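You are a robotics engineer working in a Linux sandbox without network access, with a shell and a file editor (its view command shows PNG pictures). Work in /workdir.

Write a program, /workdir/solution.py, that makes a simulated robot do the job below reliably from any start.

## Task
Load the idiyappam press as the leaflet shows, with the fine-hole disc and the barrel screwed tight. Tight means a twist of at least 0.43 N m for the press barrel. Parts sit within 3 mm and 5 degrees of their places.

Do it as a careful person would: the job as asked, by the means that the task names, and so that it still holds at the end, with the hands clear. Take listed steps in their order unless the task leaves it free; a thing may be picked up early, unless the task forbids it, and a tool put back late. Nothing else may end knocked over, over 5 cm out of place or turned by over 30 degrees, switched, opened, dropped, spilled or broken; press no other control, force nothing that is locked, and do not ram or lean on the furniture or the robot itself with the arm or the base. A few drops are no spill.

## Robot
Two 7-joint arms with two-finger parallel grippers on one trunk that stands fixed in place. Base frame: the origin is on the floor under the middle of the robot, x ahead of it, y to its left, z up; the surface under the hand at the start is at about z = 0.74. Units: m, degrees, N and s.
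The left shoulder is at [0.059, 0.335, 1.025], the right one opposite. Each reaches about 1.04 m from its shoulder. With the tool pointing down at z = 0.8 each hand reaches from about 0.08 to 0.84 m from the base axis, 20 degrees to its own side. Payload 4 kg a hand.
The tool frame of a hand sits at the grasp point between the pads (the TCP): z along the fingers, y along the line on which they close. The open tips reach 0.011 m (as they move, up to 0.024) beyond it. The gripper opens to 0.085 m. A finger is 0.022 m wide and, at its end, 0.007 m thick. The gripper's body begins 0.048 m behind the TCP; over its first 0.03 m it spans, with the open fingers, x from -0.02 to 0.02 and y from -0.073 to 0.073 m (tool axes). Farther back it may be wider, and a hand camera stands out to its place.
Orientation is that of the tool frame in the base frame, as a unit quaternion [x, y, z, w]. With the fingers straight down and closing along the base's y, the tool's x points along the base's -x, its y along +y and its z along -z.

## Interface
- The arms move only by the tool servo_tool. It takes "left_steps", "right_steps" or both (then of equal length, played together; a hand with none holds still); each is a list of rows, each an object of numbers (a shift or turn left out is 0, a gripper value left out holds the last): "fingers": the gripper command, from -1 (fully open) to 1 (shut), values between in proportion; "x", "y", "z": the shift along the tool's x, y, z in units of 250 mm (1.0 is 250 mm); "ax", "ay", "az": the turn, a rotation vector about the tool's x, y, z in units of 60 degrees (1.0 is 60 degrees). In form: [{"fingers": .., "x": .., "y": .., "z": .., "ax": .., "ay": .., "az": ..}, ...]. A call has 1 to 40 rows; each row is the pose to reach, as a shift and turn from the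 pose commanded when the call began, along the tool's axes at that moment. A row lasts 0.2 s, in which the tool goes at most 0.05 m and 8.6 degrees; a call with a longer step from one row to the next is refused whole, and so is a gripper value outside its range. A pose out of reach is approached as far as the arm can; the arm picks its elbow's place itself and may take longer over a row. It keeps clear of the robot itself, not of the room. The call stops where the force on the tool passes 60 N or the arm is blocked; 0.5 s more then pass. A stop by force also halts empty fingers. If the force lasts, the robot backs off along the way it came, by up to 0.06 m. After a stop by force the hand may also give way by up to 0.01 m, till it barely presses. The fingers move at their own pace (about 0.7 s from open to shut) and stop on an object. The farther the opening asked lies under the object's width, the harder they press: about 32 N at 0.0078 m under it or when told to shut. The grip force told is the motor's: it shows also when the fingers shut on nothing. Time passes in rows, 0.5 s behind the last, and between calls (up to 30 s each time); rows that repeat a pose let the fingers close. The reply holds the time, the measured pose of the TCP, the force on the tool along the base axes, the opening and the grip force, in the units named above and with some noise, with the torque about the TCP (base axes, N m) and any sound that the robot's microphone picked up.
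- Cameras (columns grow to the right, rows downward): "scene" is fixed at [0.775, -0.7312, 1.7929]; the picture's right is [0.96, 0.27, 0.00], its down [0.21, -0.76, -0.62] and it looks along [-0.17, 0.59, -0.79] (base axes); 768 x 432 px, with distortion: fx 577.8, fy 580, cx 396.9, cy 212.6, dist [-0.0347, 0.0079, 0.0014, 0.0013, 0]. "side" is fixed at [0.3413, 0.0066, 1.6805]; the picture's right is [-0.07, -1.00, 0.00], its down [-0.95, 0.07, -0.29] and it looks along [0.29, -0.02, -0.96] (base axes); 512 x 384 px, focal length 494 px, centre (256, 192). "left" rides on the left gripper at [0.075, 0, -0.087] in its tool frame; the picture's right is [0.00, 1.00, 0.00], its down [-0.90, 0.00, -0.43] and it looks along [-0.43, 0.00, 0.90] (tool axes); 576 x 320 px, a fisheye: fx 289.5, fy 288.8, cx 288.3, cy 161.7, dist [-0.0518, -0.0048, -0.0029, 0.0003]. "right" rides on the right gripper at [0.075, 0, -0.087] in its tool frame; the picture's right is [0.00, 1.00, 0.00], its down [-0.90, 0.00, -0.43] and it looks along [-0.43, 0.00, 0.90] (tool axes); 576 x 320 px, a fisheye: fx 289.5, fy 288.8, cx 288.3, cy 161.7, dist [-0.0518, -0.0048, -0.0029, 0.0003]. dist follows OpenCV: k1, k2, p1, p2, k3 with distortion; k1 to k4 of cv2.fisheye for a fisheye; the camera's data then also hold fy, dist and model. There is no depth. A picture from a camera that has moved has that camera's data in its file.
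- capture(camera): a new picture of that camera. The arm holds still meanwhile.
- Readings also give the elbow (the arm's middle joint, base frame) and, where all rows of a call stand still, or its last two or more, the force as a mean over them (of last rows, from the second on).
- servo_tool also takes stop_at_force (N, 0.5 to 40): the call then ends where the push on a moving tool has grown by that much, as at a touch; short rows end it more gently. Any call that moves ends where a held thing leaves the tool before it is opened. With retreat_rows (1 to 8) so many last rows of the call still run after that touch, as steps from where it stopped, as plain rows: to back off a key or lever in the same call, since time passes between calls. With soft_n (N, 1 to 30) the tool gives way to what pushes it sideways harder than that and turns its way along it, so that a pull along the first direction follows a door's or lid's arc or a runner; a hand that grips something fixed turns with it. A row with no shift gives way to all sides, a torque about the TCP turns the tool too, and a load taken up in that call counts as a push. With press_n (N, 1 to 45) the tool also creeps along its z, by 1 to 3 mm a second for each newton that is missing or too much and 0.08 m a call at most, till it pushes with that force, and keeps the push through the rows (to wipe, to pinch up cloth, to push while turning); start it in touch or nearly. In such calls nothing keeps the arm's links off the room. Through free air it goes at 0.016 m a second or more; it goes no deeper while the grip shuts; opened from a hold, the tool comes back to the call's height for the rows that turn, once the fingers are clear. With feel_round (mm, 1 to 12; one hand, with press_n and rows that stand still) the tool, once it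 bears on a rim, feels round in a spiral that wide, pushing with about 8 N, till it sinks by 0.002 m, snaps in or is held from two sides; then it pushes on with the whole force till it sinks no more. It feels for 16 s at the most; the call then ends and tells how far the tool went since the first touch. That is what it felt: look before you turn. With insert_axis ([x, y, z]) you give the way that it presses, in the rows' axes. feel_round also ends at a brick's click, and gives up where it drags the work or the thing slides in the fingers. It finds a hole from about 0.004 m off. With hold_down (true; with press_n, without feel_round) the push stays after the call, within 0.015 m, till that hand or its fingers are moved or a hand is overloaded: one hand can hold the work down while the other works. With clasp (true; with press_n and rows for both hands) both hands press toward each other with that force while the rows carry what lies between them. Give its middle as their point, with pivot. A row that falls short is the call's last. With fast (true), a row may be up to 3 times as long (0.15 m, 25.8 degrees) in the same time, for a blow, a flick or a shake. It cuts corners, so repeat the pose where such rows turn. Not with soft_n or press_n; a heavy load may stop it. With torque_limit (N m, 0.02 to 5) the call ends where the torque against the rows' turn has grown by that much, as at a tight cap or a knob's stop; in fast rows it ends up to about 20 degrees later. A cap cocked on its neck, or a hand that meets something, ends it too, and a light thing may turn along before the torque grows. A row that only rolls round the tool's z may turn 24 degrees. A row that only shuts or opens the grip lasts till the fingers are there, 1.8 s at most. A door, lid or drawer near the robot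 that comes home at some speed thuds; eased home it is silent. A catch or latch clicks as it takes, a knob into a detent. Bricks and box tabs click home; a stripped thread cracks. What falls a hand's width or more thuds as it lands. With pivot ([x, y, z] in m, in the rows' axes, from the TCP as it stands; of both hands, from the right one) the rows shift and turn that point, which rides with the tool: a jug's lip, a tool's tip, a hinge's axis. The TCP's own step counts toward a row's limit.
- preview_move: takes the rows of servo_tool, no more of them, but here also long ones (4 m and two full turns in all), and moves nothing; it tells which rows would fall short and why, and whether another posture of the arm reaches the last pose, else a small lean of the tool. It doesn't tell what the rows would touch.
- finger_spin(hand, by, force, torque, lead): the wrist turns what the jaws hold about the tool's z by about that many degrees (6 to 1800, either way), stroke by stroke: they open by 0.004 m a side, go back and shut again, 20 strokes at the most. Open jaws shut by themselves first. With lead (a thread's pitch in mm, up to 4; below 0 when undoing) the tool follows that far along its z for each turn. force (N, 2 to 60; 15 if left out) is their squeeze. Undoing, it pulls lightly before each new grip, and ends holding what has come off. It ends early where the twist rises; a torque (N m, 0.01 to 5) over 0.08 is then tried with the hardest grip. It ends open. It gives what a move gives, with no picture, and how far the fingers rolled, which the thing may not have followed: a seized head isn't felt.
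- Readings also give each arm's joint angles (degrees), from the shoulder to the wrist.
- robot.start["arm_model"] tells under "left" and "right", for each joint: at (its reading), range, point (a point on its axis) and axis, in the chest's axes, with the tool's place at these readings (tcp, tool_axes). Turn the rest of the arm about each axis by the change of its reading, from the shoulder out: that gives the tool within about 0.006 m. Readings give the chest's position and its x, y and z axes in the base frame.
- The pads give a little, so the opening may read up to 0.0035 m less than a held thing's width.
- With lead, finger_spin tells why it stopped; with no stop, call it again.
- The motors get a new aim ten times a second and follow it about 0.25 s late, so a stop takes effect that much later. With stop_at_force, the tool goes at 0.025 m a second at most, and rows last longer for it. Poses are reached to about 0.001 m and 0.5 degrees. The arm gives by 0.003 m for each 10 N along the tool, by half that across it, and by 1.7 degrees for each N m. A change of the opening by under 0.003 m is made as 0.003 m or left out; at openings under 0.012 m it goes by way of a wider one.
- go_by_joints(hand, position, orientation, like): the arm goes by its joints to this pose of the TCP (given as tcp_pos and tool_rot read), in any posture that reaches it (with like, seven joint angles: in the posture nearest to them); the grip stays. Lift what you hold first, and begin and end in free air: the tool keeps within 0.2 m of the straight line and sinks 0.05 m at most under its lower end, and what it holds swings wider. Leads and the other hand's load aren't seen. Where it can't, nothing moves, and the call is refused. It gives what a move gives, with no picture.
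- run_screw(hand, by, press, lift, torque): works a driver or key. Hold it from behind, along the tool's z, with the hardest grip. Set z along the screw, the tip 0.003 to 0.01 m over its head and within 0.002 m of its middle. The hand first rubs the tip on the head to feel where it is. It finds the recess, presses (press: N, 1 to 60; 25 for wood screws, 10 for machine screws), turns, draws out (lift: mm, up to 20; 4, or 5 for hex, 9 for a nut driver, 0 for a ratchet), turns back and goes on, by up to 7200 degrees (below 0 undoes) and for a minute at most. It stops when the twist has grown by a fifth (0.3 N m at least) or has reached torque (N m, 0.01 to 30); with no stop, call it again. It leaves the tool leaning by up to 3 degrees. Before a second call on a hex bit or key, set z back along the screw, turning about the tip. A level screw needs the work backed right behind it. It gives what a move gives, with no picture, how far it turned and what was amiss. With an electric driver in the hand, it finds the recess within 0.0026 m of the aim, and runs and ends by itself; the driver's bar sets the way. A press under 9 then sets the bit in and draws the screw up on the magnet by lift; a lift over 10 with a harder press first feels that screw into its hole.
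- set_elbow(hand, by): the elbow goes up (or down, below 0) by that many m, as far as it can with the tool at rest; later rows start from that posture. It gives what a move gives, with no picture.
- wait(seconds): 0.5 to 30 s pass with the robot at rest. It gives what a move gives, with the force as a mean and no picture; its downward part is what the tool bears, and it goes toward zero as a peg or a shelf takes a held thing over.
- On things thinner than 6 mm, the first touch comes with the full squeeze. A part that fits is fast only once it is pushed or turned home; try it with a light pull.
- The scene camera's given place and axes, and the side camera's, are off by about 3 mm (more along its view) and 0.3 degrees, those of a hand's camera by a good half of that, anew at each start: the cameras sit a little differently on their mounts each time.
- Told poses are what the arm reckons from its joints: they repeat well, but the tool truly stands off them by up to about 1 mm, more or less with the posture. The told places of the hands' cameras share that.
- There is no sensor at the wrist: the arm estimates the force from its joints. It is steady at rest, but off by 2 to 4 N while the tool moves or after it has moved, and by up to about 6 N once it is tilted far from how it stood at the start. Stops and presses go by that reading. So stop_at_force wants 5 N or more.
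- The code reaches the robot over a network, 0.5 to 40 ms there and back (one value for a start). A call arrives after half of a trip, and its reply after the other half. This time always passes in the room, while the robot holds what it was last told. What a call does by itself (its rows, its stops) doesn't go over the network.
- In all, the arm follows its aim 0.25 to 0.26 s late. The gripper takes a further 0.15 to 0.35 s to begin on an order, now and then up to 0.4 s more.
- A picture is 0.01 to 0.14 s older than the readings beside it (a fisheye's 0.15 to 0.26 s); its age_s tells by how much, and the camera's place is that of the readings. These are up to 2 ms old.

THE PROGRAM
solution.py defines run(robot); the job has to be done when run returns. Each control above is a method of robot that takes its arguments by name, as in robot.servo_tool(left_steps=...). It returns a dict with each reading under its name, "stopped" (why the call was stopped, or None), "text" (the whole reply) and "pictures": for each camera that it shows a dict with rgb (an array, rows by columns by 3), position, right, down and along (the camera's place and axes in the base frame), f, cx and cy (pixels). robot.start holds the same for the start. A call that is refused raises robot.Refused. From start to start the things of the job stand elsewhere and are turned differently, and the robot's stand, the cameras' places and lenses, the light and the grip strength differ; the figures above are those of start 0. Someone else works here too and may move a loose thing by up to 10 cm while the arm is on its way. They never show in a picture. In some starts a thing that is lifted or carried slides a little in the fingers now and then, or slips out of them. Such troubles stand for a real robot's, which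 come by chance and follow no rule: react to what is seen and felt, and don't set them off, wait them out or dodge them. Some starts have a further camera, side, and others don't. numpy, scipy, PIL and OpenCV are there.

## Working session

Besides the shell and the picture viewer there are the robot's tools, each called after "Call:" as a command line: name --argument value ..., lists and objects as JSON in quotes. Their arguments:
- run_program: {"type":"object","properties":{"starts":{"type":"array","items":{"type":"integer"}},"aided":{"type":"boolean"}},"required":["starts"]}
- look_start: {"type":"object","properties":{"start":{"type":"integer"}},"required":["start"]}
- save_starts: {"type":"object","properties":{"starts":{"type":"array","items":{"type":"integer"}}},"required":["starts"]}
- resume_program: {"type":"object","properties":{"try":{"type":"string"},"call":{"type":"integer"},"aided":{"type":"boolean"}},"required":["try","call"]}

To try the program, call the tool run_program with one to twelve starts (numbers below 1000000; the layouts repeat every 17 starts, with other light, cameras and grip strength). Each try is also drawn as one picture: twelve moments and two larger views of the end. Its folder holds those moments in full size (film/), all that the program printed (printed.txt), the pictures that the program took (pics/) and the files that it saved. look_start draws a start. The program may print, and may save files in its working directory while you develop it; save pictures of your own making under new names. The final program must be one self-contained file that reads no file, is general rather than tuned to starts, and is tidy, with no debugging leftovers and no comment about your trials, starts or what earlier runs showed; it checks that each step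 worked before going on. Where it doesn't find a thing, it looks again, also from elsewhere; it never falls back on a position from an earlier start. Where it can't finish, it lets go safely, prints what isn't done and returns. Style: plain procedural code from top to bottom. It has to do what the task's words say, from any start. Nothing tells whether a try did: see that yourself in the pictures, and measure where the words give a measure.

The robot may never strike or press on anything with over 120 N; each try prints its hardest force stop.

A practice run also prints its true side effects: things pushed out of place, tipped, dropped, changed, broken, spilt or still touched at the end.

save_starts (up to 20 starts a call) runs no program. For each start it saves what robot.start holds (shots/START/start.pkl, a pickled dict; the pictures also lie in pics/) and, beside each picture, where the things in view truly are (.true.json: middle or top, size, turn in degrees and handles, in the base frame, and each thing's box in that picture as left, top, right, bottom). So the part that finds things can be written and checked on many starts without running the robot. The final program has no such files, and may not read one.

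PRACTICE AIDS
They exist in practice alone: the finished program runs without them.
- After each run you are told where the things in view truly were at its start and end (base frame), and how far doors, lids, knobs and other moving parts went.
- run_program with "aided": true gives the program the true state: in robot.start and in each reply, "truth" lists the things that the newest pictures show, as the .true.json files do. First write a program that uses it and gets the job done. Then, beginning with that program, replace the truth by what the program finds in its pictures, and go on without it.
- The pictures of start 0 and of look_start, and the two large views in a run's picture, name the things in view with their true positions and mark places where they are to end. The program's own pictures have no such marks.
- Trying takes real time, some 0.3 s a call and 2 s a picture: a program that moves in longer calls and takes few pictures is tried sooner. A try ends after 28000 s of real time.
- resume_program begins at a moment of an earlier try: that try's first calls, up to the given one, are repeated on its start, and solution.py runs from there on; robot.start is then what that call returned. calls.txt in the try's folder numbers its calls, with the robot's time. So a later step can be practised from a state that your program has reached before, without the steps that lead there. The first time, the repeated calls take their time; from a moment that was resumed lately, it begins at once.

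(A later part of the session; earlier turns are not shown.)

```bash
cd /workdir; sed -n 840,1242p solution.py
```

```text
def shift_held(hand, part, xy, z, yaw, speed=0.08):
    for _ in range(3):
        arrived = move(hand, holding_pose(hand, part, xy, z, yaw), speed)
        if not still_held(hand, part):
            return False
        if arrived:
            return True
    return False


def carry(hand, part, xy, yaw):
    """Carry the part low over the table, looking at it on the way."""
    z = CARRY_HEIGHT + (0.004 if part == 'disc' else 0)
    if foot_of(part)[2] > z + 0.03:
        z = max(foot_of(part)[2], 0.85)
    if not shift_held(hand, part, foot_of(part)[:2], z, now['aim'][hand][3], 0.04):
        return False
    return all(shift_held(hand, part, point[:2], z, point[2]) for point in route(hand, part, xy, z, yaw))


def touch_down(hand, goal, speed):
    """Go down to the goal or until the tool bears on something."""
    for _ in range(2):
        before = reading(hand, 'contact_force')[2]
        if glide(hand, goal, speed, stop_at_force=5) or reading(hand, 'contact_force')[2] > before + 3:
            break


def lower(hand, part, xy, z, speed=0.01):
    """Lower the held part until it touches or its foot is at z; give the height that the foot has come to."""
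    goal = holding_pose(hand, part, xy, z, now['aim'][hand][3])
    touch_down(hand, goal, speed)
    return z + measured(hand)[2] - goal[2]


def release(hand, gap, rise=0.045):
    fingers(hand, gap)
    now['held'] = None
    move(hand, in_reach(hand, shifted(hand, rise)), 0.06)


def free_place(hand, part):
    """The nearest level place with room for the held part and the hand."""
    places = list(now['bare']) + ([] if now['source'] is None else [now['source']])
    points, yaw = obstacles(part), now['aim'][hand][3]
    for xy in sorted(places, key=lambda xy: np.linalg.norm(xy - foot_of(part)[:2])):
        pose = holding_pose(hand, part, xy, TABLE, yaw)
        upright = axes_of(pose)[2] @ now['held'][1][:, 2] > np.cos(np.radians(6))
        if upright and room(pose, GRIP[part]['width'] + 0.016, points, part) > 0.008:
            return xy
    return foot_of(part)[:2]


def put_down(hand, part):
    """Stand the part down, if the fingers still have it, and let go."""
    for _ in range(3):
        if not now['held']:
            break
        now['grip'] = now['held']
        xy = free_place(hand, part)
        if np.linalg.norm(xy - foot_of(part)[:2]) < 0.008 or carry(hand, part, xy, now['aim'][hand][3]):
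            break
    if now['held']:
        foot = foot_of(part)
        move(hand, holding_pose(hand, part, foot[:2], min(foot[2] + 0.002, CARRY_HEIGHT), now['aim'][hand][3]), 0.03)
        lower(hand, part, foot[:2], TABLE - 0.002 if part != 'dough' else TABLE + 0.001, 0.015)
    now['place'][part] = np.r_[now['aim'][hand][:2], FLOORS[part][-1] + SHAPE[part]['height'] / 2], turned(handles_of(part))
    release(hand, GRIP[part]['width'] + 0.016)


def sideways(xy, z, yaw, lean, back=0.0):
    """A pose with the fingers swung up toward the level, the camera above them."""
    return pose_of(xy + back * heading(yaw), z, yaw, -lean * heading(yaw))


def stand_up(hand, part):
    """Swing the hand over with the part that it has taken lying, and set that on its foot."""
    points, yaw = obstacles(part), SWING_YAW[hand]
    places = [np.array([x, y * SIDE[hand]]) for x in (0.41, 0.44) for y in (0.14, 0.16, 0.18)]
    xy = max(places, key=lambda xy: min(room(sideways(xy, 0.78, yaw, 80, -0.03), OPEN, points), 0.04) - 0.1 * abs(xy[1]))
    now['place'][part] = np.r_[xy, TABLE + SHAPE[part]['height'] / 2], STANDING
    move(hand, in_reach(hand, pose_of(now['aim'][hand], 0.9, now['aim'][hand][3])), 0.08)
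    travel(hand, pose_of(xy, 0.9, yaw))
    for z, lean in ((0.88, 45), (0.86, 65), (centre_of(part)[2] + 0.035, 80)):
        move(hand, sideways(xy, z, yaw, lean), 0.06)
        tuck_elbow(hand)
    touch_down(hand, sideways(xy, centre_of(part)[2] + 0.009, yaw, 80), 0.015)
    fingers(hand, GRIP[part]['width'] + 0.025)
    for z, lean in ((now['aim'][hand][2] + 0.005, 80), (0.88, 45), (0.9, 0)):
        move(hand, sideways(xy, z, yaw, lean, 0.06), 0.05)


# ---------------------------------------------------------------- putting one part into another

def yaw_over(hand, part, target):
    if part != 'plunger':
        return GRIP[part]['yaw'] * SIDE[hand]
    own = bearing((DOWN @ now['held'][1])[:2, 0])
    return nearest(handles_of(target) - own, 90 * SIDE[hand], 180)


def beside(target, yaw):
    return centre_of(target)[:2] + (0.105 if target == 'press' else 0.085) * heading(yaw)


def ring_hangs_on_barrel():
    centre, axes = now['place']['barrel']
    return match(now['pictures'], 'ring', centre - 0.0485 * axes[:, 2], axes) > 0.25


def bring_over(hand, part, target):
    """Bring the held part's foot just over the target's mouth."""
    for _ in range(3):
        centre = centre_of(target)
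        mouth = top_of(target) + (0.011 if part == 'disc' else 0.008)
        yaw = yaw_over(hand, part, target)
        if not (carry(hand, part, beside(target, yaw), yaw) and shift_held(hand, part, beside(target, yaw), mouth, yaw)
                and shift_held(hand, part, centre[:2] + 0.055 * heading(yaw), mouth, yaw)):
            return False
        if recognise(now['pictures'], target, 0.012, rise=0.0) or (part == 'barrel' and ring_hangs_on_barrel()):
            return move(hand, holding_pose(hand, part, centre_of(target), mouth, yaw_over(hand, part, target)), 0.05)
        if not recognise(now['pictures'], target, 0.07, rise=0.0):
            hunt(hand, target)
        centre_of(target)[2] = centre[2]
        if not still_held(hand, part):
            return False
    return False


def foot_seen_below(hand, part, z):
    """Whether the held part has slid in the fingers so that its foot is below z after all."""
    held, place = now['held'], now['place'][part]
    still_held(hand, part)
    below = bool(now['held']) and foot_of(part)[2] < z
    now['held'], now['place'][part] = held, place
    return below


def insert(hand, part, target, deepest, deep_enough):
    """Lower the held part into the target; where it lands on the rim, try a little aside and measure again."""
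    for attempt in range(4):
        if not bring_over(hand, part, target):
            return False
        above = now['aim'][hand].copy()
        tries = 6 if attempt or part == 'barrel' else 0
        for aside in [np.zeros(3)] + list(circle(0.001 * (1 + attempt / 2), 0, 6)[:tries]):
            move(hand, above + np.r_[aside, 0, 0, 0], 0.03)
            foot = lower(hand, part, centre_of(target)[:2] + aside[:2], deepest, 0.005 if part == 'disc' else 0.01)
            if foot < deep_enough or foot_seen_below(hand, part, deep_enough):
                return True
            move(hand, pose_of(now['aim'][hand], above[2], above[3], above[4:]), 0.03)
        if not shift_held(hand, part, beside(target, above[3]), foot_of(part)[2], above[3]):
            return False
    return False


def load(part, target, deepest, deep_enough, is_in):
    """Put the part into the target and see that it is there; give the hand that did it."""
    for _ in range(14):
        hand = hand_for(part)
        pick(hand, part)
        if insert(hand, part, target, deepest, deep_enough):
            glide(hand, shifted(hand, 0.001))
            now['place'][part] = np.r_[centre_of(target)[:2], deepest + SHAPE[part]['height'] / 2], turned(handles_of(part))
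            release(hand, GRIP[part]['width'] + (0.018 if 'handle' in SHAPE[part] else 0.008))
        else:
            put_down(hand, part)
        if np.linalg.norm((centre_of(part) - centre_of(target))[:2]) < 0.04 and is_in(hand):
            return hand
        hunt(hand, part)
    raise RuntimeError(f'the {part} does not go into the {target}')


def disc_is_in(hand):
    picture = find(hand, 'ring', GRIP['disc']['yaw'] * SIDE[hand])
    seat = np.r_[centre_of('ring')[:2], TABLE + 0.005]
    now['place']['ring'] = np.r_[seat[:2], TABLE + 0.011], STANDING
    return np.median(colours_at(picture, seat + circle(0.01, 0, 24))[..., GOLD]) > 0.4 and fine_holes(picture, seat, STANDING) > 0.12


def dough_is_in(hand):
    picture = view(hand, 'press', now['aim'][hand][3])
    top = np.r_[centre_of('press')[:2], TABLE + 0.058]
    values = colours_at(picture, top + circle(0.006, 0, 24))
    return np.median(values[..., WHITE]) > -0.16 and np.median(values[..., GOLD]) < 0.55


def stands_in(hand, part, target, z):
    """Whether the part stands in the target's middle with its own middle at this height."""
    last = now['place'][part]
    now['place'][part] = np.r_[centre_of(target)[:2], z], last[1]
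    across = heading(handles_of(part) + 90)
    pictures = [view(hand, part, now['aim'][hand][3], aside=side * 0.07 * across) for side in (-1, 1)]
    if recognise(pictures, part, 0.008):
        off = centre_of(part) - np.r_[centre_of(target)[:2], z]
        if np.linalg.norm(off[:2]) < 0.004 and abs(off[2]) < 0.0055:
            return True
    now['place'][part] = last
    return False


# ---------------------------------------------------------------- screwing the barrel down

SCREW_OFFSET = 48
SIDEWAYS_JOINTS = (0, 35, 0, 125, 90, -60, -15)
SEATED = TABLE + 0.0535


def grip_barrel(depth):
    """Take the barrel's top with the left hand, the fingers just behind its handles."""
    for _ in range(4):
        yaw = nearest(handles_of('press') - SCREW_OFFSET, 200, 180)
        travel('left', pose_of(centre_of('press'), 0.88, yaw), 0.07, height=0.88)
        if not recognise([look('left')], 'press', 0.015, rise=0.0):
            z = centre_of('press')[2]
            hunt('left', 'press')
            centre_of('press')[2] = z
            continue
        yaw = nearest(handles_of('press') - SCREW_OFFSET, yaw, 180)
        move('left', pose_of(centre_of('press'), 0.87, yaw))
        if move('left', pose_of(centre_of('press'), top_of('press') - depth, yaw), stop_at_force=10):
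            if abs(fingers('left', 0) - GRIP['barrel']['width']) < 0.003:
                return
        release('left', 0.07)
    raise RuntimeError('the barrel cannot be gripped for screwing')


def let_go_of_barrel(z):
    tool = measured('left')
    play('left', [shifted('left', 0.005)] * 4, 0.066)
    now['place']['press'] = np.r_[tool[:2], z], turned(tool[3] + SCREW_OFFSET)
    move('left', pose_of(tool, 0.88, tool[3]), 0.1)


def run_down(least):
    """Turn the barrel down its thread by at least so many degrees, pressing so that the table holds the ring."""
    total = 0.0
    for _ in range(10):
        grip_barrel(0.028)
        turn = now['aim']['left'][3] - 90
        glide('left', shifted('left', dyaw=-turn), spin=60, press_n=20)
        total += turn
        sunk = measured('left')[2] - 0.017
        let_go_of_barrel(np.clip(sunk, SEATED, SEATED + 0.007))
        if total > least and sunk < SEATED + 0.0018:
            return


def turn_tight():
    """Turn the gripped barrel in small steps; give the greatest twist that was held."""
    twists = []
    play('left', [shifted('left')] * 6, press_n=20)
    for _ in range(14):
        play('left', [shifted('left', dyaw=-2.0)] * 3, press_n=20)
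        twists.append(reading('left', 'moment')[2])
        if len(twists) > 1 and np.mean(twists[-2:]) > 0.85:
            break
    glide('left', shifted('left', dyaw=2.0 * max(twists[-1], 0)))
    return np.convolve(twists, [0.5, 0.5], 'valid').max()


def tighten(spot):
    """Hold the ring with the right hand and turn the barrel with the left; give the twist reached."""
    grip_barrel(0.019)
    xy = now['aim']['left'][:2] if np.linalg.norm(now['aim']['left'][:2] - spot) < 0.03 else spot
    move('left', pose_of(xy, now['aim']['left'][2], 266), 0.04)
    ring = measured('left')[:2]
    approach = [sideways(ring, z, -100, 65, back) for z, back in ((0.95, 0.2), (0.8, 0.09), (0.763, 0.05))]
    fingers('right', OPEN)
    take_posture('right', approach[0], SIDEWAYS_JOINTS)
    move('right', approach[1])
    move('right', approach[2], 0.05)
    twist = 0.0
    if move('right', sideways(ring, 0.762, -100, 65, 0.005), stop_at_force=10) and fingers('right', 0) > 0.054:
        twist = turn_tight()
    let_go_of_barrel(SEATED)
    fingers('right', OPEN)
    move('right', approach[2], 0.05)
    move('right', approach[1])
    move('right', approach[0])
    take_posture('right', parked('right'))
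    return twist


# ---------------------------------------------------------------- the steps of the leaflet

def work_spot():
    """A bare piece of the table that both hands reach well."""
    places = [np.array([0.45, y]) for y in np.linspace(-0.04, 0.04, 5)]
    return max(places, key=lambda xy: np.sum(np.linalg.norm(now['bare'] - xy, axis=1) < 0.045) - 50 * abs(xy[1]))


def set_ring():
    spot = work_spot()
    for _ in range(10):
        if np.linalg.norm(centre_of('ring')[:2] - spot) < 0.015:
            centre_of('ring')[2] = TABLE + 0.011
            return
        hand = hand_for('ring')
        pick(hand, 'ring')
        if carry(hand, 'ring', spot, now['aim'][hand][3]):
            lower(hand, 'ring', spot, TABLE - 0.003)
            now['place']['ring'] = np.r_[spot, TABLE + 0.011], STANDING
            release(hand, OPEN)
        else:
            put_down(hand, 'ring')
        find(hand, 'ring', now['aim'][hand][3])
    raise RuntimeError('the ring does not get to the work place')


def check_cameras():
    calibrate('right', (-210, -30))
    calibrate('left', (260, 80))
    set_ring()


def load_disc():
    load('disc', 'ring', TABLE + 0.02, TABLE + 0.03, disc_is_in)
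    del now['place']['disc']
    set_ring()


def load_barrel():
    load('barrel', 'ring', TABLE + 0.006, TABLE + 0.018, lambda hand: stands_in(hand, 'barrel', 'ring', TABLE + 0.0595))
    centre, axes = now['place'].pop('barrel')
    now['place']['press'] = np.r_[centre[:2], TABLE + 0.0595], axes
    del now['place']['ring']


def screw_barrel():
    make_way('left')
    for degrees, enough in ((1170, 0.65), (170, 0.6), (340, 0.52)):
        run_down(degrees)
        twist = tighten(work_spot())
        if twist > enough:
            print(f'The barrel is tight, at a twist of {twist:.2f} N m.')
            return
    raise RuntimeError('the barrel does not get tight')


def load_dough():
    load('dough', 'press', TABLE + 0.078, TABLE + 0.096, dough_is_in)
    del now['place']['dough']


def plunger_is_in(hand):
    return stands_in(hand, 'plunger', 'press', TABLE + 0.1065)


def load_plunger():
    """Rest the plunger on the dough and turn its handles into line with the barrel's."""
    hand = load('plunger', 'press', TABLE + 0.0595, TABLE + 0.07, plunger_is_in)
    for _ in range(4):
        now['place']['press'] = fit(now['pictures'], 'press', *now['place']['press'], slack((0.001, 0.001, 0), (0, 0, 2)))
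        askew = nearest(handles_of('press') - handles_of('plunger'), 0, 180)
        if abs(askew) < 2:
            return
        pose = grasp_pose(hand, 'plunger', now['aim'][hand][3])
        travel(hand, pose_of(pose, top_of('plunger') + 0.03, pose[3]), GRIP['plunger']['open'], top_of('plunger') + 0.03)
        if close_on(hand, 'plunger', pose):
            glide(hand, shifted(hand, 0.001, askew))
            now['place']['plunger'] = centre_of('plunger'), turned(handles_of('plunger') + askew)
        release(hand, 0.06)
        if not plunger_is_in(hand):
            break
    raise RuntimeError("the plunger does not rest in line with the barrel's handles")


def clear_hands():
    """Let go of everything and take both hands away."""
    if now['held']:
        put_down(*now['holder'])
    for hand in sorted(now['aim'], key=lambda hand: -now['aim'][hand][2]):
        pose = now['aim'][hand]
        if pose[2] < 0.86:
            fingers(hand, min(reading(hand, 'finger_gap') + 0.016, OPEN))
            move(hand, pose - np.r_[0.06 * axes_of(pose)[:, 2], 0, 0, 0], 0.05)
        travel(hand, parked(hand))


STEPS = (('finding the parts', survey), ('setting out the ring', set_ring), ('checking the cameras', check_cameras),
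         ('laying the fine-hole disc in the ring', load_disc), ('setting the barrel in the ring', load_barrel),
         ('screwing the barrel tight', screw_barrel), ('putting in the dough', load_dough),
         ('resting the plunger on the dough', load_plunger))


def run(robot):
    now.update(robot=robot, reply=robot.start, aim={}, place={}, spares=[], plain=[], misses=0, held=None,
               mount={hand: np.zeros(3) for hand in SIDE})
    now['table colour'] = {}
    for number, (_, step) in enumerate(STEPS):
        try:
            step()
        except (RuntimeError, robot.Refused) as reason:
            print(f'Stopped: {reason}. Not done: ' + '; '.join(name for name, _ in STEPS[number:]) + '.')
            break
    else:
        print('The press is loaded.')
    try:
        clear_hands()
    except robot.Refused as reason:
        print(f'Stopped: {reason}. Not done: taking the hands away.')
```

Call:
run_program --starts '[200,201,202,203,204,205,206,207,208,209,210,211]' --aided false

```text
start 200: the program ran to its end; ended at 531 s after 383 calls; force stops 0; side effects: none; picture: runs/064_start200/film.png
truly, at the start (base frame, m): press ring middle [0.633, -0.03, 0.751], turned -75.0 degrees; fine-hole disc middle [0.604, 0.21, 0.757], turned -94.0 degrees; dough roll middle [0.607, -0.187, 0.77], turned -99.0 degrees; press plunger middle [0.699, -0.242, 0.795], turned -99.0 degrees; press barrel middle [0.709, 0.202, 0.791], turned -94.0 degrees; slot disc middle [0.599, 0.14, 0.757], turned -94.0 degrees; star disc middle [0.61, 0.28, 0.757], turned -94.0 degrees; green tray middle [0.655, -0.235, 0.745], turned -99.0 degrees; blue tray middle [0.659, 0.206, 0.748], turned -94.0 degrees
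truly, at the end (base frame, m): press ring middle [0.459, 0.005, 0.751], turned -20.0 degrees; fine-hole disc middle [0.459, 0.006, 0.745], turned -11.0 degrees; dough roll middle [0.46, 0.005, 0.772], turned -97.0 degrees; press plunger middle [0.459, 0.005, 0.849], turned -52.0 degrees; press barrel middle [0.459, 0.005, 0.794], turned -53.0 degrees; star disc middle [0.61, 0.28, 0.757], turned -94.0 degrees; slot disc middle [0.599, 0.14, 0.757], turned -94.0 degrees; green tray middle [0.655, -0.235, 0.745], turned -99.0 degrees; blue tray middle [0.659, 0.206, 0.748], turned -94.0 degrees
The barrel is tight, at a twist of 1.14 N m.
The press is loaded.

start 201: the program ran to its end; ended at 207 s after 184 calls; force stops 0; side effects: none; picture: runs/064_start201/film.png
truly, at the start (base frame, m): press ring middle [0.694, 0.087, 0.751], turned -105.0 degrees; fine-hole disc middle [0.645, 0.326, 0.757], turned -97.0 degrees; dough roll middle [0.65, -0.096, 0.77], turned -81.0 degrees; press plunger middle [0.756, -0.12, 0.795], turned -81.0 degrees; press barrel middle [0.749, 0.313, 0.791], turned -97.0 degrees; slot disc middle [0.636, 0.257, 0.757], turned -97.0 degrees; star disc middle [0.654, 0.395, 0.757], turned -97.0 degrees; blue tray middle [0.7, 0.319, 0.748], turned -97.0 degrees; green tray middle [0.711, -0.127, 0.745], turned -81.0 degrees
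truly, at the end (base frame, m): press ring middle [0.45, -0.002, 0.751], turned -99.0 degrees; fine-hole disc middle [0.448, 0.001, 0.755], turned -17.0 degrees; dough roll middle [0.65, -0.096, 0.77], turned -81.0 degrees; press plunger middle [0.756, -0.12, 0.795], turned -81.0 degrees; press barrel middle [0.749, 0.313, 0.791], turned -97.0 degrees; slot disc middle [0.636, 0.257, 0.757], turned -97.0 degrees; star disc middle [0.654, 0.395, 0.757], turned -97.0 degrees; blue tray middle [0.7, 0.319, 0.748], turned -97.0 degrees; green tray middle [0.711, -0.127, 0.745], turned -81.0 degrees
Stopped: the disc cannot be made out. Not done: laying the fine-hole disc in the ring; setting the barrel in the ring; screwing the barrel tight; putting in the dough; resting the plunger on the dough.

start 202: the program ran to its end; ended at 545 s after 389 calls; force stops 0; side effects: none; picture: runs/064_start202/film.png
truly, at the start (base frame, m): press ring middle [0.684, 0.081, 0.751], turned -100.0 degrees; fine-hole disc middle [0.645, 0.326, 0.757], turned -95.0 degrees; dough roll middle [0.642, -0.075, 0.77], turned -87.0 degrees; press plunger middle [0.744, -0.11, 0.795], turned -87.0 degrees; press barrel middle [0.749, 0.317, 0.791], turned -95.0 degrees; star disc middle [0.651, 0.396, 0.757], turned -95.0 degrees; slot disc middle [0.639, 0.257, 0.757], turned -95.0 degrees; blue tray middle [0.699, 0.322, 0.748], turned -95.0 degrees; green tray middle [0.699, -0.112, 0.745], turned -87.0 degrees
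truly, at the end (base frame, m): press ring middle [0.462, -0.008, 0.751], turned 112.0 degrees; fine-hole disc middle [0.462, -0.009, 0.745], turned 155.0 degrees; dough roll middle [0.461, -0.007, 0.772], turned -89.0 degrees; press plunger middle [0.461, -0.007, 0.849], turned -65.0 degrees; press barrel middle [0.462, -0.008, 0.794], turned 114.0 degrees; slot disc middle [0.639, 0.257, 0.757], turned -95.0 degrees; star disc middle [0.651, 0.396, 0.757], turned -95.0 degrees; blue tray middle [0.7, 0.322, 0.748], turned -95.0 degrees; green tray middle [0.699, -0.112, 0.745], turned -87.0 degrees
The barrel is tight, at a twist of 0.75 N m.
The press is loaded.

start 203: the program ran to its end; ended at 538 s after 395 calls; force stops 0; side effects: none; picture: runs/064_start203/film.png
truly, at the start (base frame, m): press ring middle [0.568, 0.011, 0.751], turned -83.0 degrees; fine-hole disc middle [0.552, 0.23, 0.757], turned -87.0 degrees; dough roll middle [0.564, -0.14, 0.77], turned -93.0 degrees; press plunger middle [0.661, -0.186, 0.795], turned -93.0 degrees; press barrel middle [0.657, 0.236, 0.791], turned -87.0 degrees; green tray middle [0.617, -0.183, 0.745], turned -93.0 degrees; slot disc middle [0.556, 0.16, 0.757], turned -87.0 degrees; star disc middle [0.549, 0.3, 0.757], turned -87.0 degrees; blue tray middle [0.607, 0.233, 0.748], turned -87.0 degrees; leaflet middle [0.854, 0.028, 0.873], turned -92.0 degrees
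truly, at the end (base frame, m): press ring middle [0.462, -0.001, 0.751], turned 146.0 degrees; fine-hole disc middle [0.462, -0.002, 0.745], turned 168.0 degrees; dough roll middle [0.462, 0.0, 0.772], turned -93.0 degrees; press plunger middle [0.463, -0.002, 0.849], turned -52.0 degrees; press barrel middle [0.462, -0.001, 0.794], turned 127.0 degrees; star disc middle [0.549, 0.3, 0.757], turned -87.0 degrees; slot disc middle [0.556, 0.16, 0.757], turned -87.0 degrees; blue tray middle [0.607, 0.233, 0.748], turned -87.0 degrees; green tray middle [0.617, -0.183, 0.745], turned -93.0 degrees
The barrel is tight, at a twist of 0.97 N m.
The press is loaded.

start 204: the program ran to its end; ended at 522 s after 375 calls; force stops 0; side effects: none; picture: runs/064_start204/film.png
truly, at the start (base frame, m): press ring middle [0.661, 0.002, 0.751], turned -84.0 degrees; fine-hole disc middle [0.603, 0.219, 0.757], turned -95.0 degrees; dough roll middle [0.621, -0.192, 0.77], turned -91.0 degrees; press plunger middle [0.72, -0.233, 0.795], turned -91.0 degrees; press barrel middle [0.707, 0.21, 0.791], turned -95.0 degrees; star disc middle [0.609, 0.289, 0.757], turned -95.0 degrees; slot disc middle [0.597, 0.149, 0.757], turned -95.0 degrees; blue tray middle [0.658, 0.214, 0.748], turned -95.0 degrees; green tray middle [0.675, -0.233, 0.745], turned -91.0 degrees
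truly, at the end (base frame, m): press ring middle [0.453, -0.006, 0.751], turned 137.0 degrees; fine-hole disc middle [0.453, -0.005, 0.745], turned 157.0 degrees; dough roll middle [0.452, -0.008, 0.772], turned -93.0 degrees; press plunger middle [0.453, -0.006, 0.849], turned -60.0 degrees; press barrel middle [0.453, -0.006, 0.794], turned 118.0 degrees; star disc middle [0.609, 0.289, 0.757], turned -95.0 degrees; slot disc middle [0.597, 0.149, 0.757], turned -95.0 degrees; blue tray middle [0.657, 0.214, 0.748], turned -95.0 degrees; green tray middle [0.675, -0.233, 0.745], turned -91.0 degrees
The barrel is tight, at a twist of 0.93 N m.
The press is loaded.

start 205: the program ran to its end; ended at 757 s after 559 calls; force stops 0; side effects: none; picture: runs/064_start205/film.png
truly, at the start (base frame, m): press ring middle [0.598, -0.039, 0.751], turned -112.0 degrees; fine-hole disc middle [0.551, 0.213, 0.757], turned -95.0 degrees; dough roll middle [0.561, -0.189, 0.77], turned -102.0 degrees; press plunger middle [0.65, -0.248, 0.795], turned -102.0 degrees; press barrel middle [0.656, 0.203, 0.791], turned -95.0 degrees; green tray middle [0.606, -0.239, 0.745], turned -102.0 degrees; slot disc middle [0.545, 0.143, 0.757], turned -95.0 degrees; star disc middle [0.557, 0.282, 0.757], turned -95.0 degrees; blue tray middle [0.606, 0.208, 0.748], turned -95.0 degrees; leaflet middle [0.856, -0.051, 0.873], turned -91.0 degrees
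truly, at the end (base frame, m): press ring middle [0.45, 0.0, 0.751], turned -67.0 degrees; fine-hole disc middle [0.45, 0.0, 0.745], turned 44.0 degrees; dough roll middle [0.45, 0.001, 0.772], turned -139.0 degrees; press plunger middle [0.449, 0.0, 0.849], turned -57.0 degrees; press barrel middle [0.45, 0.0, 0.794], turned -58.0 degrees; star disc middle [0.558, 0.282, 0.757], turned -95.0 degrees; slot disc middle [0.545, 0.143, 0.757], turned -95.0 degrees; green tray middle [0.606, -0.239, 0.745], turned -102.0 degrees; blue tray middle [0.606, 0.207, 0.748], turned -95.0 degrees
The barrel is tight, at a twist of 0.94 N m.
The press is loaded.

start 206: the program ran to its end; ended at 650 s after 450 calls; force stops 0; side effects: none; picture: runs/064_start206/film.png
truly, at the start (base frame, m): press ring middle [0.597, 0.052, 0.751], turned -105.0 degrees; fine-hole disc middle [0.566, 0.242, 0.757], turned -91.0 degrees; dough roll middle [0.559, -0.142, 0.77], turned -92.0 degrees; press plunger middle [0.657, -0.186, 0.795], turned -92.0 degrees; press barrel middle [0.671, 0.24, 0.791], turned -91.0 degrees; green tray middle [0.612, -0.185, 0.745], turned -92.0 degrees; slot disc middle [0.564, 0.172, 0.757], turned -91.0 degrees; star disc middle [0.567, 0.312, 0.757], turned -91.0 degrees; blue tray middle [0.621, 0.241, 0.748], turned -91.0 degrees; leaflet middle [0.866, 0.045, 0.873], turned -94.0 degrees
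truly, at the end (base frame, m): press ring middle [0.45, 0.012, 0.751], turned 115.0 degrees; fine-hole disc middle [0.449, 0.011, 0.745], turned 157.0 degrees; dough roll middle [0.45, 0.012, 0.772], turned -93.0 degrees; press plunger middle [0.45, 0.011, 0.849], turned -63.0 degrees; press barrel middle [0.45, 0.012, 0.794], turned 116.0 degrees; star disc middle [0.567, 0.312, 0.757], turned -91.0 degrees; slot disc middle [0.564, 0.172, 0.757], turned -91.0 degrees; blue tray middle [0.621, 0.241, 0.748], turned -91.0 degrees; green tray middle [0.612, -0.185, 0.745], turned -92.0 degrees
The barrel is tight, at a twist of 0.83 N m.
The press is loaded.

start 207: the program ran to its end; ended at 499 s after 370 calls; force stops 0; side effects: none; picture: runs/064_start207/film.png
truly, at the start (base frame, m): press ring middle [0.652, -0.071, 0.751], turned -88.0 degrees; fine-hole disc middle [0.593, 0.16, 0.757], turned -88.0 degrees; dough roll middle [0.603, -0.259, 0.77], turned -95.0 degrees; press plunger middle [0.699, -0.308, 0.795], turned -95.0 degrees; press barrel middle [0.698, 0.163, 0.791], turned -88.0 degrees; green tray middle [0.654, -0.304, 0.745], turned -95.0 degrees; star disc middle [0.59, 0.23, 0.757], turned -88.0 degrees; slot disc middle [0.595, 0.09, 0.757], turned -88.0 degrees; blue tray middle [0.648, 0.162, 0.748], turned -88.0 degrees
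truly, at the end (base frame, m): press ring middle [0.46, -0.001, 0.751], turned 136.0 degrees; fine-hole disc middle [0.46, -0.002, 0.745], turned 164.0 degrees; dough roll middle [0.459, 0.001, 0.772], turned -95.0 degrees; press plunger middle [0.459, -0.001, 0.849], turned -59.0 degrees; press barrel middle [0.46, -0.001, 0.794], turned 120.0 degrees; star disc middle [0.59, 0.23, 0.757], turned -88.0 degrees; green tray middle [0.654, -0.304, 0.745], turned -95.0 degrees; blue tray middle [0.648, 0.162, 0.748], turned -88.0 degrees; slot disc middle [0.595, 0.09, 0.757], turned -88.0 degrees
The barrel is tight, at a twist of 0.85 N m.
The press is loaded.

start 208: the program ran to its end; ended at 504 s after 370 calls; force stops 0; side effects: none; picture: runs/064_start208/film.png
truly, at the start (base frame, m): press ring middle [0.645, 0.004, 0.751], turned -89.0 degrees; fine-hole disc middle [0.602, 0.178, 0.757], turned -80.0 degrees; dough roll middle [0.603, -0.19, 0.77], turned -88.0 degrees; press plunger middle [0.704, -0.226, 0.795], turned -88.0 degrees; press barrel middle [0.705, 0.195, 0.791], turned -80.0 degrees; star disc middle [0.59, 0.247, 0.757], turned -80.0 degrees; slot disc middle [0.614, 0.109, 0.757], turned -80.0 degrees; blue tray middle [0.656, 0.187, 0.748], turned -80.0 degrees; green tray middle [0.659, -0.228, 0.745], turned -88.0 degrees
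truly, at the end (base frame, m): press ring middle [0.465, -0.002, 0.751], turned 137.0 degrees; fine-hole disc middle [0.465, -0.003, 0.745], turned 157.0 degrees; dough roll middle [0.464, -0.002, 0.772], turned -96.0 degrees; press plunger middle [0.465, -0.002, 0.849], turned -58.0 degrees; press barrel middle [0.465, -0.002, 0.794], turned 121.0 degrees; star disc middle [0.59, 0.24, 0.757], turned -79.0 degrees; green tray middle [0.659, -0.228, 0.745], turned -88.0 degrees; blue tray middle [0.658, 0.183, 0.748], turned -79.0 degrees; slot disc middle [0.617, 0.103, 0.757], turned -79.0 degrees
The barrel is tight, at a twist of 0.91 N m.
The press is loaded.

start 209: the program ran to its end; ended at 502 s after 365 calls; force stops 0; side effects: none; picture: runs/064_start209/film.png
truly, at the start (base frame, m): press ring middle [0.645, 0.0, 0.751], turned -82.0 degrees; fine-hole disc middle [0.596, 0.191, 0.757], turned -76.0 degrees; dough roll middle [0.612, -0.196, 0.77], turned -88.0 degrees; press plunger middle [0.714, -0.232, 0.795], turned -88.0 degrees; press barrel middle [0.698, 0.216, 0.791], turned -76.0 degrees; star disc middle [0.579, 0.259, 0.757], turned -76.0 degrees; slot disc middle [0.613, 0.123, 0.757], turned -76.0 degrees; green tray middle [0.669, -0.234, 0.745], turned -88.0 degrees; blue tray middle [0.649, 0.204, 0.748], turned -76.0 degrees
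truly, at the end (base frame, m): press ring middle [0.461, 0.001, 0.751], turned 147.0 degrees; fine-hole disc middle [0.46, 0.0, 0.745], turned 160.0 degrees; dough roll middle [0.461, 0.001, 0.772], turned -95.0 degrees; press plunger middle [0.461, 0.001, 0.849], turned -53.0 degrees; press barrel middle [0.461, 0.001, 0.794], turned 126.0 degrees; star disc middle [0.579, 0.259, 0.757], turned -76.0 degrees; blue tray middle [0.649, 0.204, 0.748], turned -76.0 degrees; slot disc middle [0.613, 0.123, 0.757], turned -76.0 degrees; green tray middle [0.669, -0.234, 0.745], turned -88.0 degrees
The barrel is tight, at a twist of 0.89 N m.
The press is loaded.

start 210: the program ran to its end; ended at 515 s after 385 calls; force stops 0; side effects: none; picture: runs/064_start210/film.png
truly, at the start (base frame, m): press ring middle [0.711, -0.038, 0.751], turned -109.0 degrees; fine-hole disc middle [0.649, 0.216, 0.757], turned -105.0 degrees; dough roll middle [0.668, -0.18, 0.77], turned -93.0 degrees; press plunger middle [0.765, -0.226, 0.795], turned -93.0 degrees; press barrel middle [0.751, 0.189, 0.791], turned -105.0 degrees; green tray middle [0.72, -0.223, 0.745], turned -93.0 degrees; slot disc middle [0.631, 0.149, 0.757], turned -105.0 degrees; star disc middle [0.668, 0.284, 0.757], turned -105.0 degrees; blue tray middle [0.703, 0.202, 0.748], turned -105.0 degrees
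truly, at the end (base frame, m): press ring middle [0.46, -0.002, 0.751], turned 114.0 degrees; fine-hole disc middle [0.46, -0.002, 0.745], turned 160.0 degrees; dough roll middle [0.458, -0.002, 0.772], turned -93.0 degrees; press plunger middle [0.459, -0.002, 0.849], turned -60.0 degrees; press barrel middle [0.46, -0.002, 0.794], turned 119.0 degrees; star disc middle [0.668, 0.284, 0.757], turned -105.0 degrees; slot disc middle [0.631, 0.149, 0.757], turned -105.0 degrees; blue tray middle [0.703, 0.202, 0.748], turned -105.0 degrees; green tray middle [0.72, -0.223, 0.745], turned -93.0 degrees
The barrel is tight, at a twist of 0.95 N m.
The press is loaded.

start 211: the program ran to its end; ended at 495 s after 358 calls; force stops 0; side effects: none; picture: runs/064_start211/film.png
truly, at the start (base frame, m): press ring middle [0.577, -0.037, 0.751], turned -115.0 degrees; fine-hole disc middle [0.556, 0.187, 0.757], turned -87.0 degrees; dough roll middle [0.564, -0.188, 0.77], turned -100.0 degrees; press plunger middle [0.656, -0.244, 0.795], turned -100.0 degrees; press barrel middle [0.66, 0.192, 0.791], turned -87.0 degrees; star disc middle [0.552, 0.257, 0.757], turned -87.0 degrees; green tray middle [0.612, -0.237, 0.745], turned -100.0 degrees; slot disc middle [0.559, 0.117, 0.757], turned -87.0 degrees; blue tray middle [0.61, 0.19, 0.748], turned -87.0 degrees
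truly, at the end (base frame, m): press ring middle [0.453, -0.002, 0.751], turned 115.0 degrees; fine-hole disc middle [0.452, -0.002, 0.745], turned 166.0 degrees; dough roll middle [0.455, 0.0, 0.772], turned -91.0 degrees; press plunger middle [0.453, -0.002, 0.849], turned -49.0 degrees; press barrel middle [0.453, -0.002, 0.794], turned 129.0 degrees; star disc middle [0.552, 0.257, 0.757], turned -87.0 degrees; green tray middle [0.612, -0.237, 0.745], turned -100.0 degrees; blue tray middle [0.61, 0.19, 0.748], turned -87.0 degrees; slot disc middle [0.559, 0.117, 0.757], turned -87.0 degrees
The barrel is tight, at a twist of 0.85 N m.
The press is loaded.
```

View /workdir/runs/064_start201/film.png

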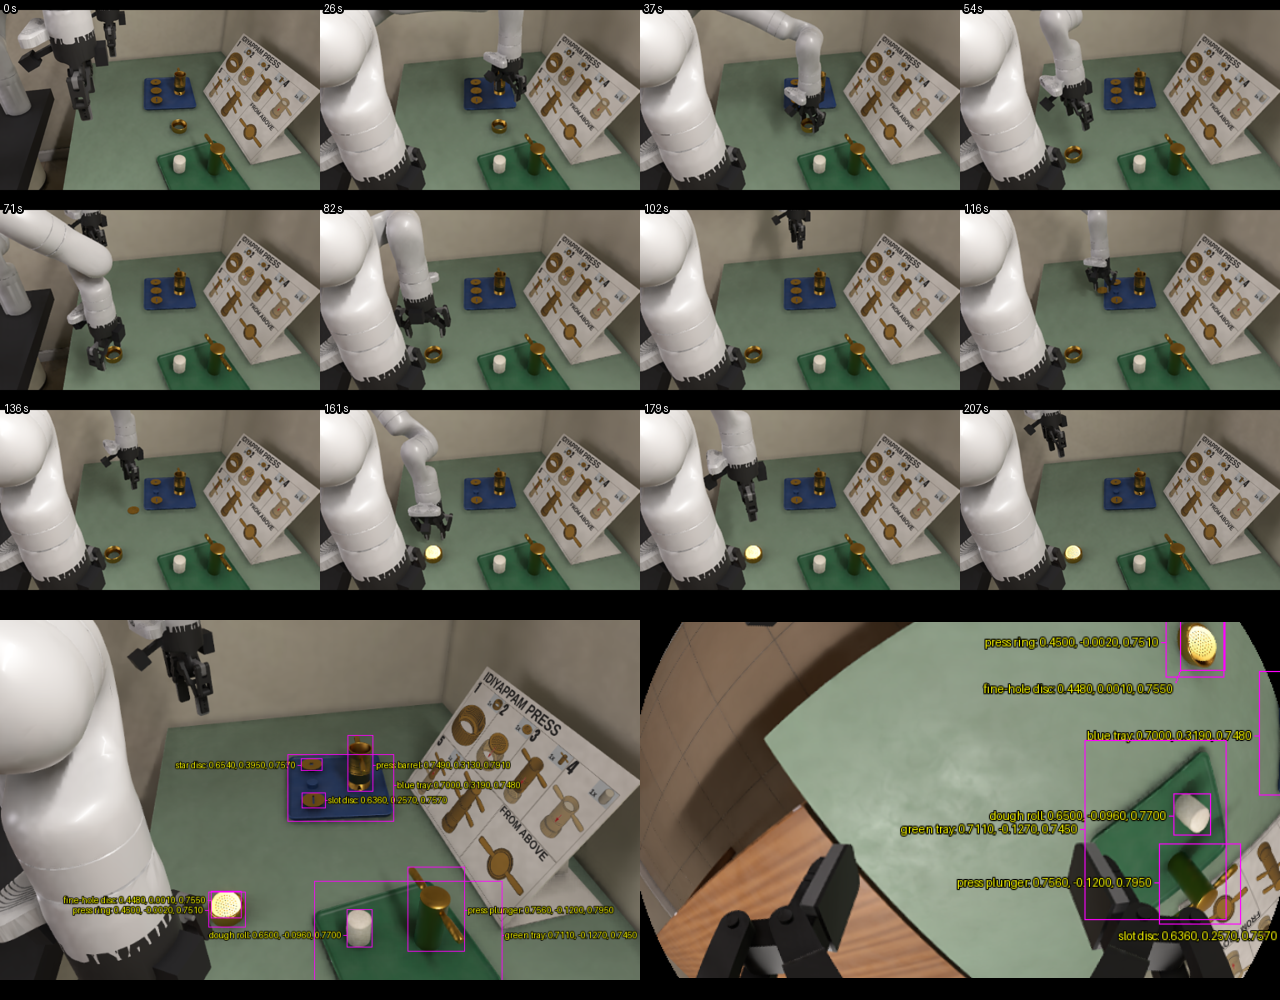

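```bash
cd /workdir/runs/064_start201; ls; ls pics | tr '\n' ' ' | cut -c1-2500; echo; sed -n 85,190p calls.txt | cut -c1-220
```

```text
calls.txt
film
film.png
pics
printed.txt
solution.py
000_left.json 000_left.png 000_right.json 000_right.png 000_scene.json 000_scene.png 000_side.json 000_side.png 004_left.json 004_left.png 007_right.json 007_right.png 009_left.json 009_left.png 011_right.json 011_right.png 018_left.json 018_left.png 021_left.json 021_left.png 027_left.json 027_left.png 029_left.json 029_left.png 032_left.json 032_left.png 034_left.json 034_left.png 036_left.json 036_left.png 038_left.json 038_left.png 041_left.json 041_left.png 043_left.json 043_left.png 051_left.json 051_left.png 057_right.json 057_right.png 059_right.json 059_right.png 062_right.json 062_right.png 065_right.json 065_right.png 068_right.json 068_right.png 077_left.json 077_left.png 079_left.json 079_left.png 081_left.json 081_left.png 085_left.json 085_left.png 087_left.json 087_left.png 092_left.json 092_left.png 097_left.json 097_left.png 099_left.json 099_left.png 101_left.json 101_left.png 105_left.json 105_left.png 109_left.json 109_left.png 111_left.json 111_left.png 114_left.json 114_left.png 116_left.json 116_left.png 118_left.json 118_left.png 126_left.json 126_left.png 129_left.json 129_left.png 131_left.json 131_left.png 134_left.json 134_left.png 146_left.json 146_left.png 148_left.json 148_left.png 150_left.json 150_left.png 153_left.json 153_left.png 155_left.json 155_left.png 157_left.json 157_left.png 159_left.json 159_left.png 161_left.json 161_left.png 165_left.json 165_left.png 173_left.json 173_left.png 175_left.json 175_left.png 178_left.json 178_left.png 182_left.json 182_left.png 184_left.json 184_left.png 187_left.json 187_left.png 190_left.json 190_left.png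 192_left.json 192_left.png 196_left.json 196_left.png 199_left.json 199_left.png 201_left.json 201_left.png 204_left.json 204_left.png 208_left.json 208_left.png 210_left.json 210_left.png 

85 105.8 s capture
86 107.0 s servo_tool
87 108.3 s servo_tool
88 108.4 s capture
89 109.3 s servo_tool
90 110.7 s servo_tool
91 112.5 s servo_tool
92 112.5 s capture
93 113.7 s servo_tool
94 113.7 s capture
95 115.7 s servo_tool
96 115.7 s capture
97 117.3 s servo_tool
98 117.4 s capture
99 119.3 s servo_tool
100 119.4 s capture
101 120.7 s servo_tool
102 122.3 s servo_tool
103 123.4 s servo_tool
104 124.9 s servo_tool
105 126.8 s set_elbow
106 128.1 s servo_tool
107 128.2 s capture
108 129.5 s servo_tool
109 129.5 s capture
110 131.3 s servo_tool
111 131.4 s capture
112 132.3 s servo_tool
113 133.7 s servo_tool
114 133.7 s capture
115 135.1 s servo_tool
116 136.4 s servo_tool
117 137.8 s servo_tool
118 138.7 s servo_tool
119 140.4 s servo_tool
120 143.8 s servo_tool
121 145.3 s servo_tool
122 146.2 s servo_tool
123 147.9 s servo_tool
124 147.9 s capture
125 149.5 s servo_tool
126 149.6 s capture
127 150.9 s servo_tool
128 151.0 s capture
129 152.4 s servo_tool
130 152.4 s capture
131 153.8 s servo_tool
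132 153.8 s capture
133 155.2 s servo_tool
134 155.2 s capture
135 156.2 s servo_tool
136 156.2 s capture
137 157.4 s servo_tool
138 157.4 s capture
139 159.2 s servo_tool
140 161.3 s servo_tool
141 161.3 s capture
142 163.1 s servo_tool
143 164.7 s servo_tool
144 165.8 s servo_tool
145 167.4 s servo_tool
146 170.0 s set_elbow
147 171.3 s servo_tool
148 171.4 s capture
149 172.7 s servo_tool
150 172.8 s capture
151 174.8 s servo_tool
152 176.3 s servo_tool
153 176.3 s capture
154 178.0 s servo_tool
155 179.3 s servo_tool
156 179.4 s capture
157 180.7 s servo_tool
158 180.8 s capture
159 182.7 s servo_tool
160 184.0 s servo_tool
161 184.0 s capture
162 185.7 s servo_tool
163 187.0 s servo_tool
164 187.1 s capture
165 188.4 s servo_tool
166 188.5 s capture
167 190.4 s servo_tool
168 191.7 s servo_tool
169 191.8 s capture
170 193.4 s servo_tool
171 194.8 s servo_tool
172 194.8 s capture
173 196.1 s servo_tool
174 196.2 s capture
175 198.1 s servo_tool
176 199.4 s servo_tool
177 199.4 s capture
178 201.1 s servo_tool
179 202.4 s servo_tool
180 202.4 s capture
181 203.8 s servo_tool
182 203.8 s capture
183 206.2 s servo_tool
184 207.1 s servo_tool
```

```bash
cd /workdir/runs/064_start201; python - <<'E'
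import cv2, numpy as np
ids=[129,131,134,146,148,150,153,155,157,159,161,165,173,175,178,182]
ims=[]
for i in ids:
    im=cv2.imread(f'pics/{i:03d}_left.png')[:, 128:448]
    im=im.copy(); cv2.putText(im,str(i),(5,20),0,0.7,(0,0,255),2); ims.append(im)
rows=[np.hstack(ims[i:i+4]) for i in range(0,16,4)]
cv2.imwrite('/tmp/m.png',np.vstack(rows))
E
```

```text
(no output)
```

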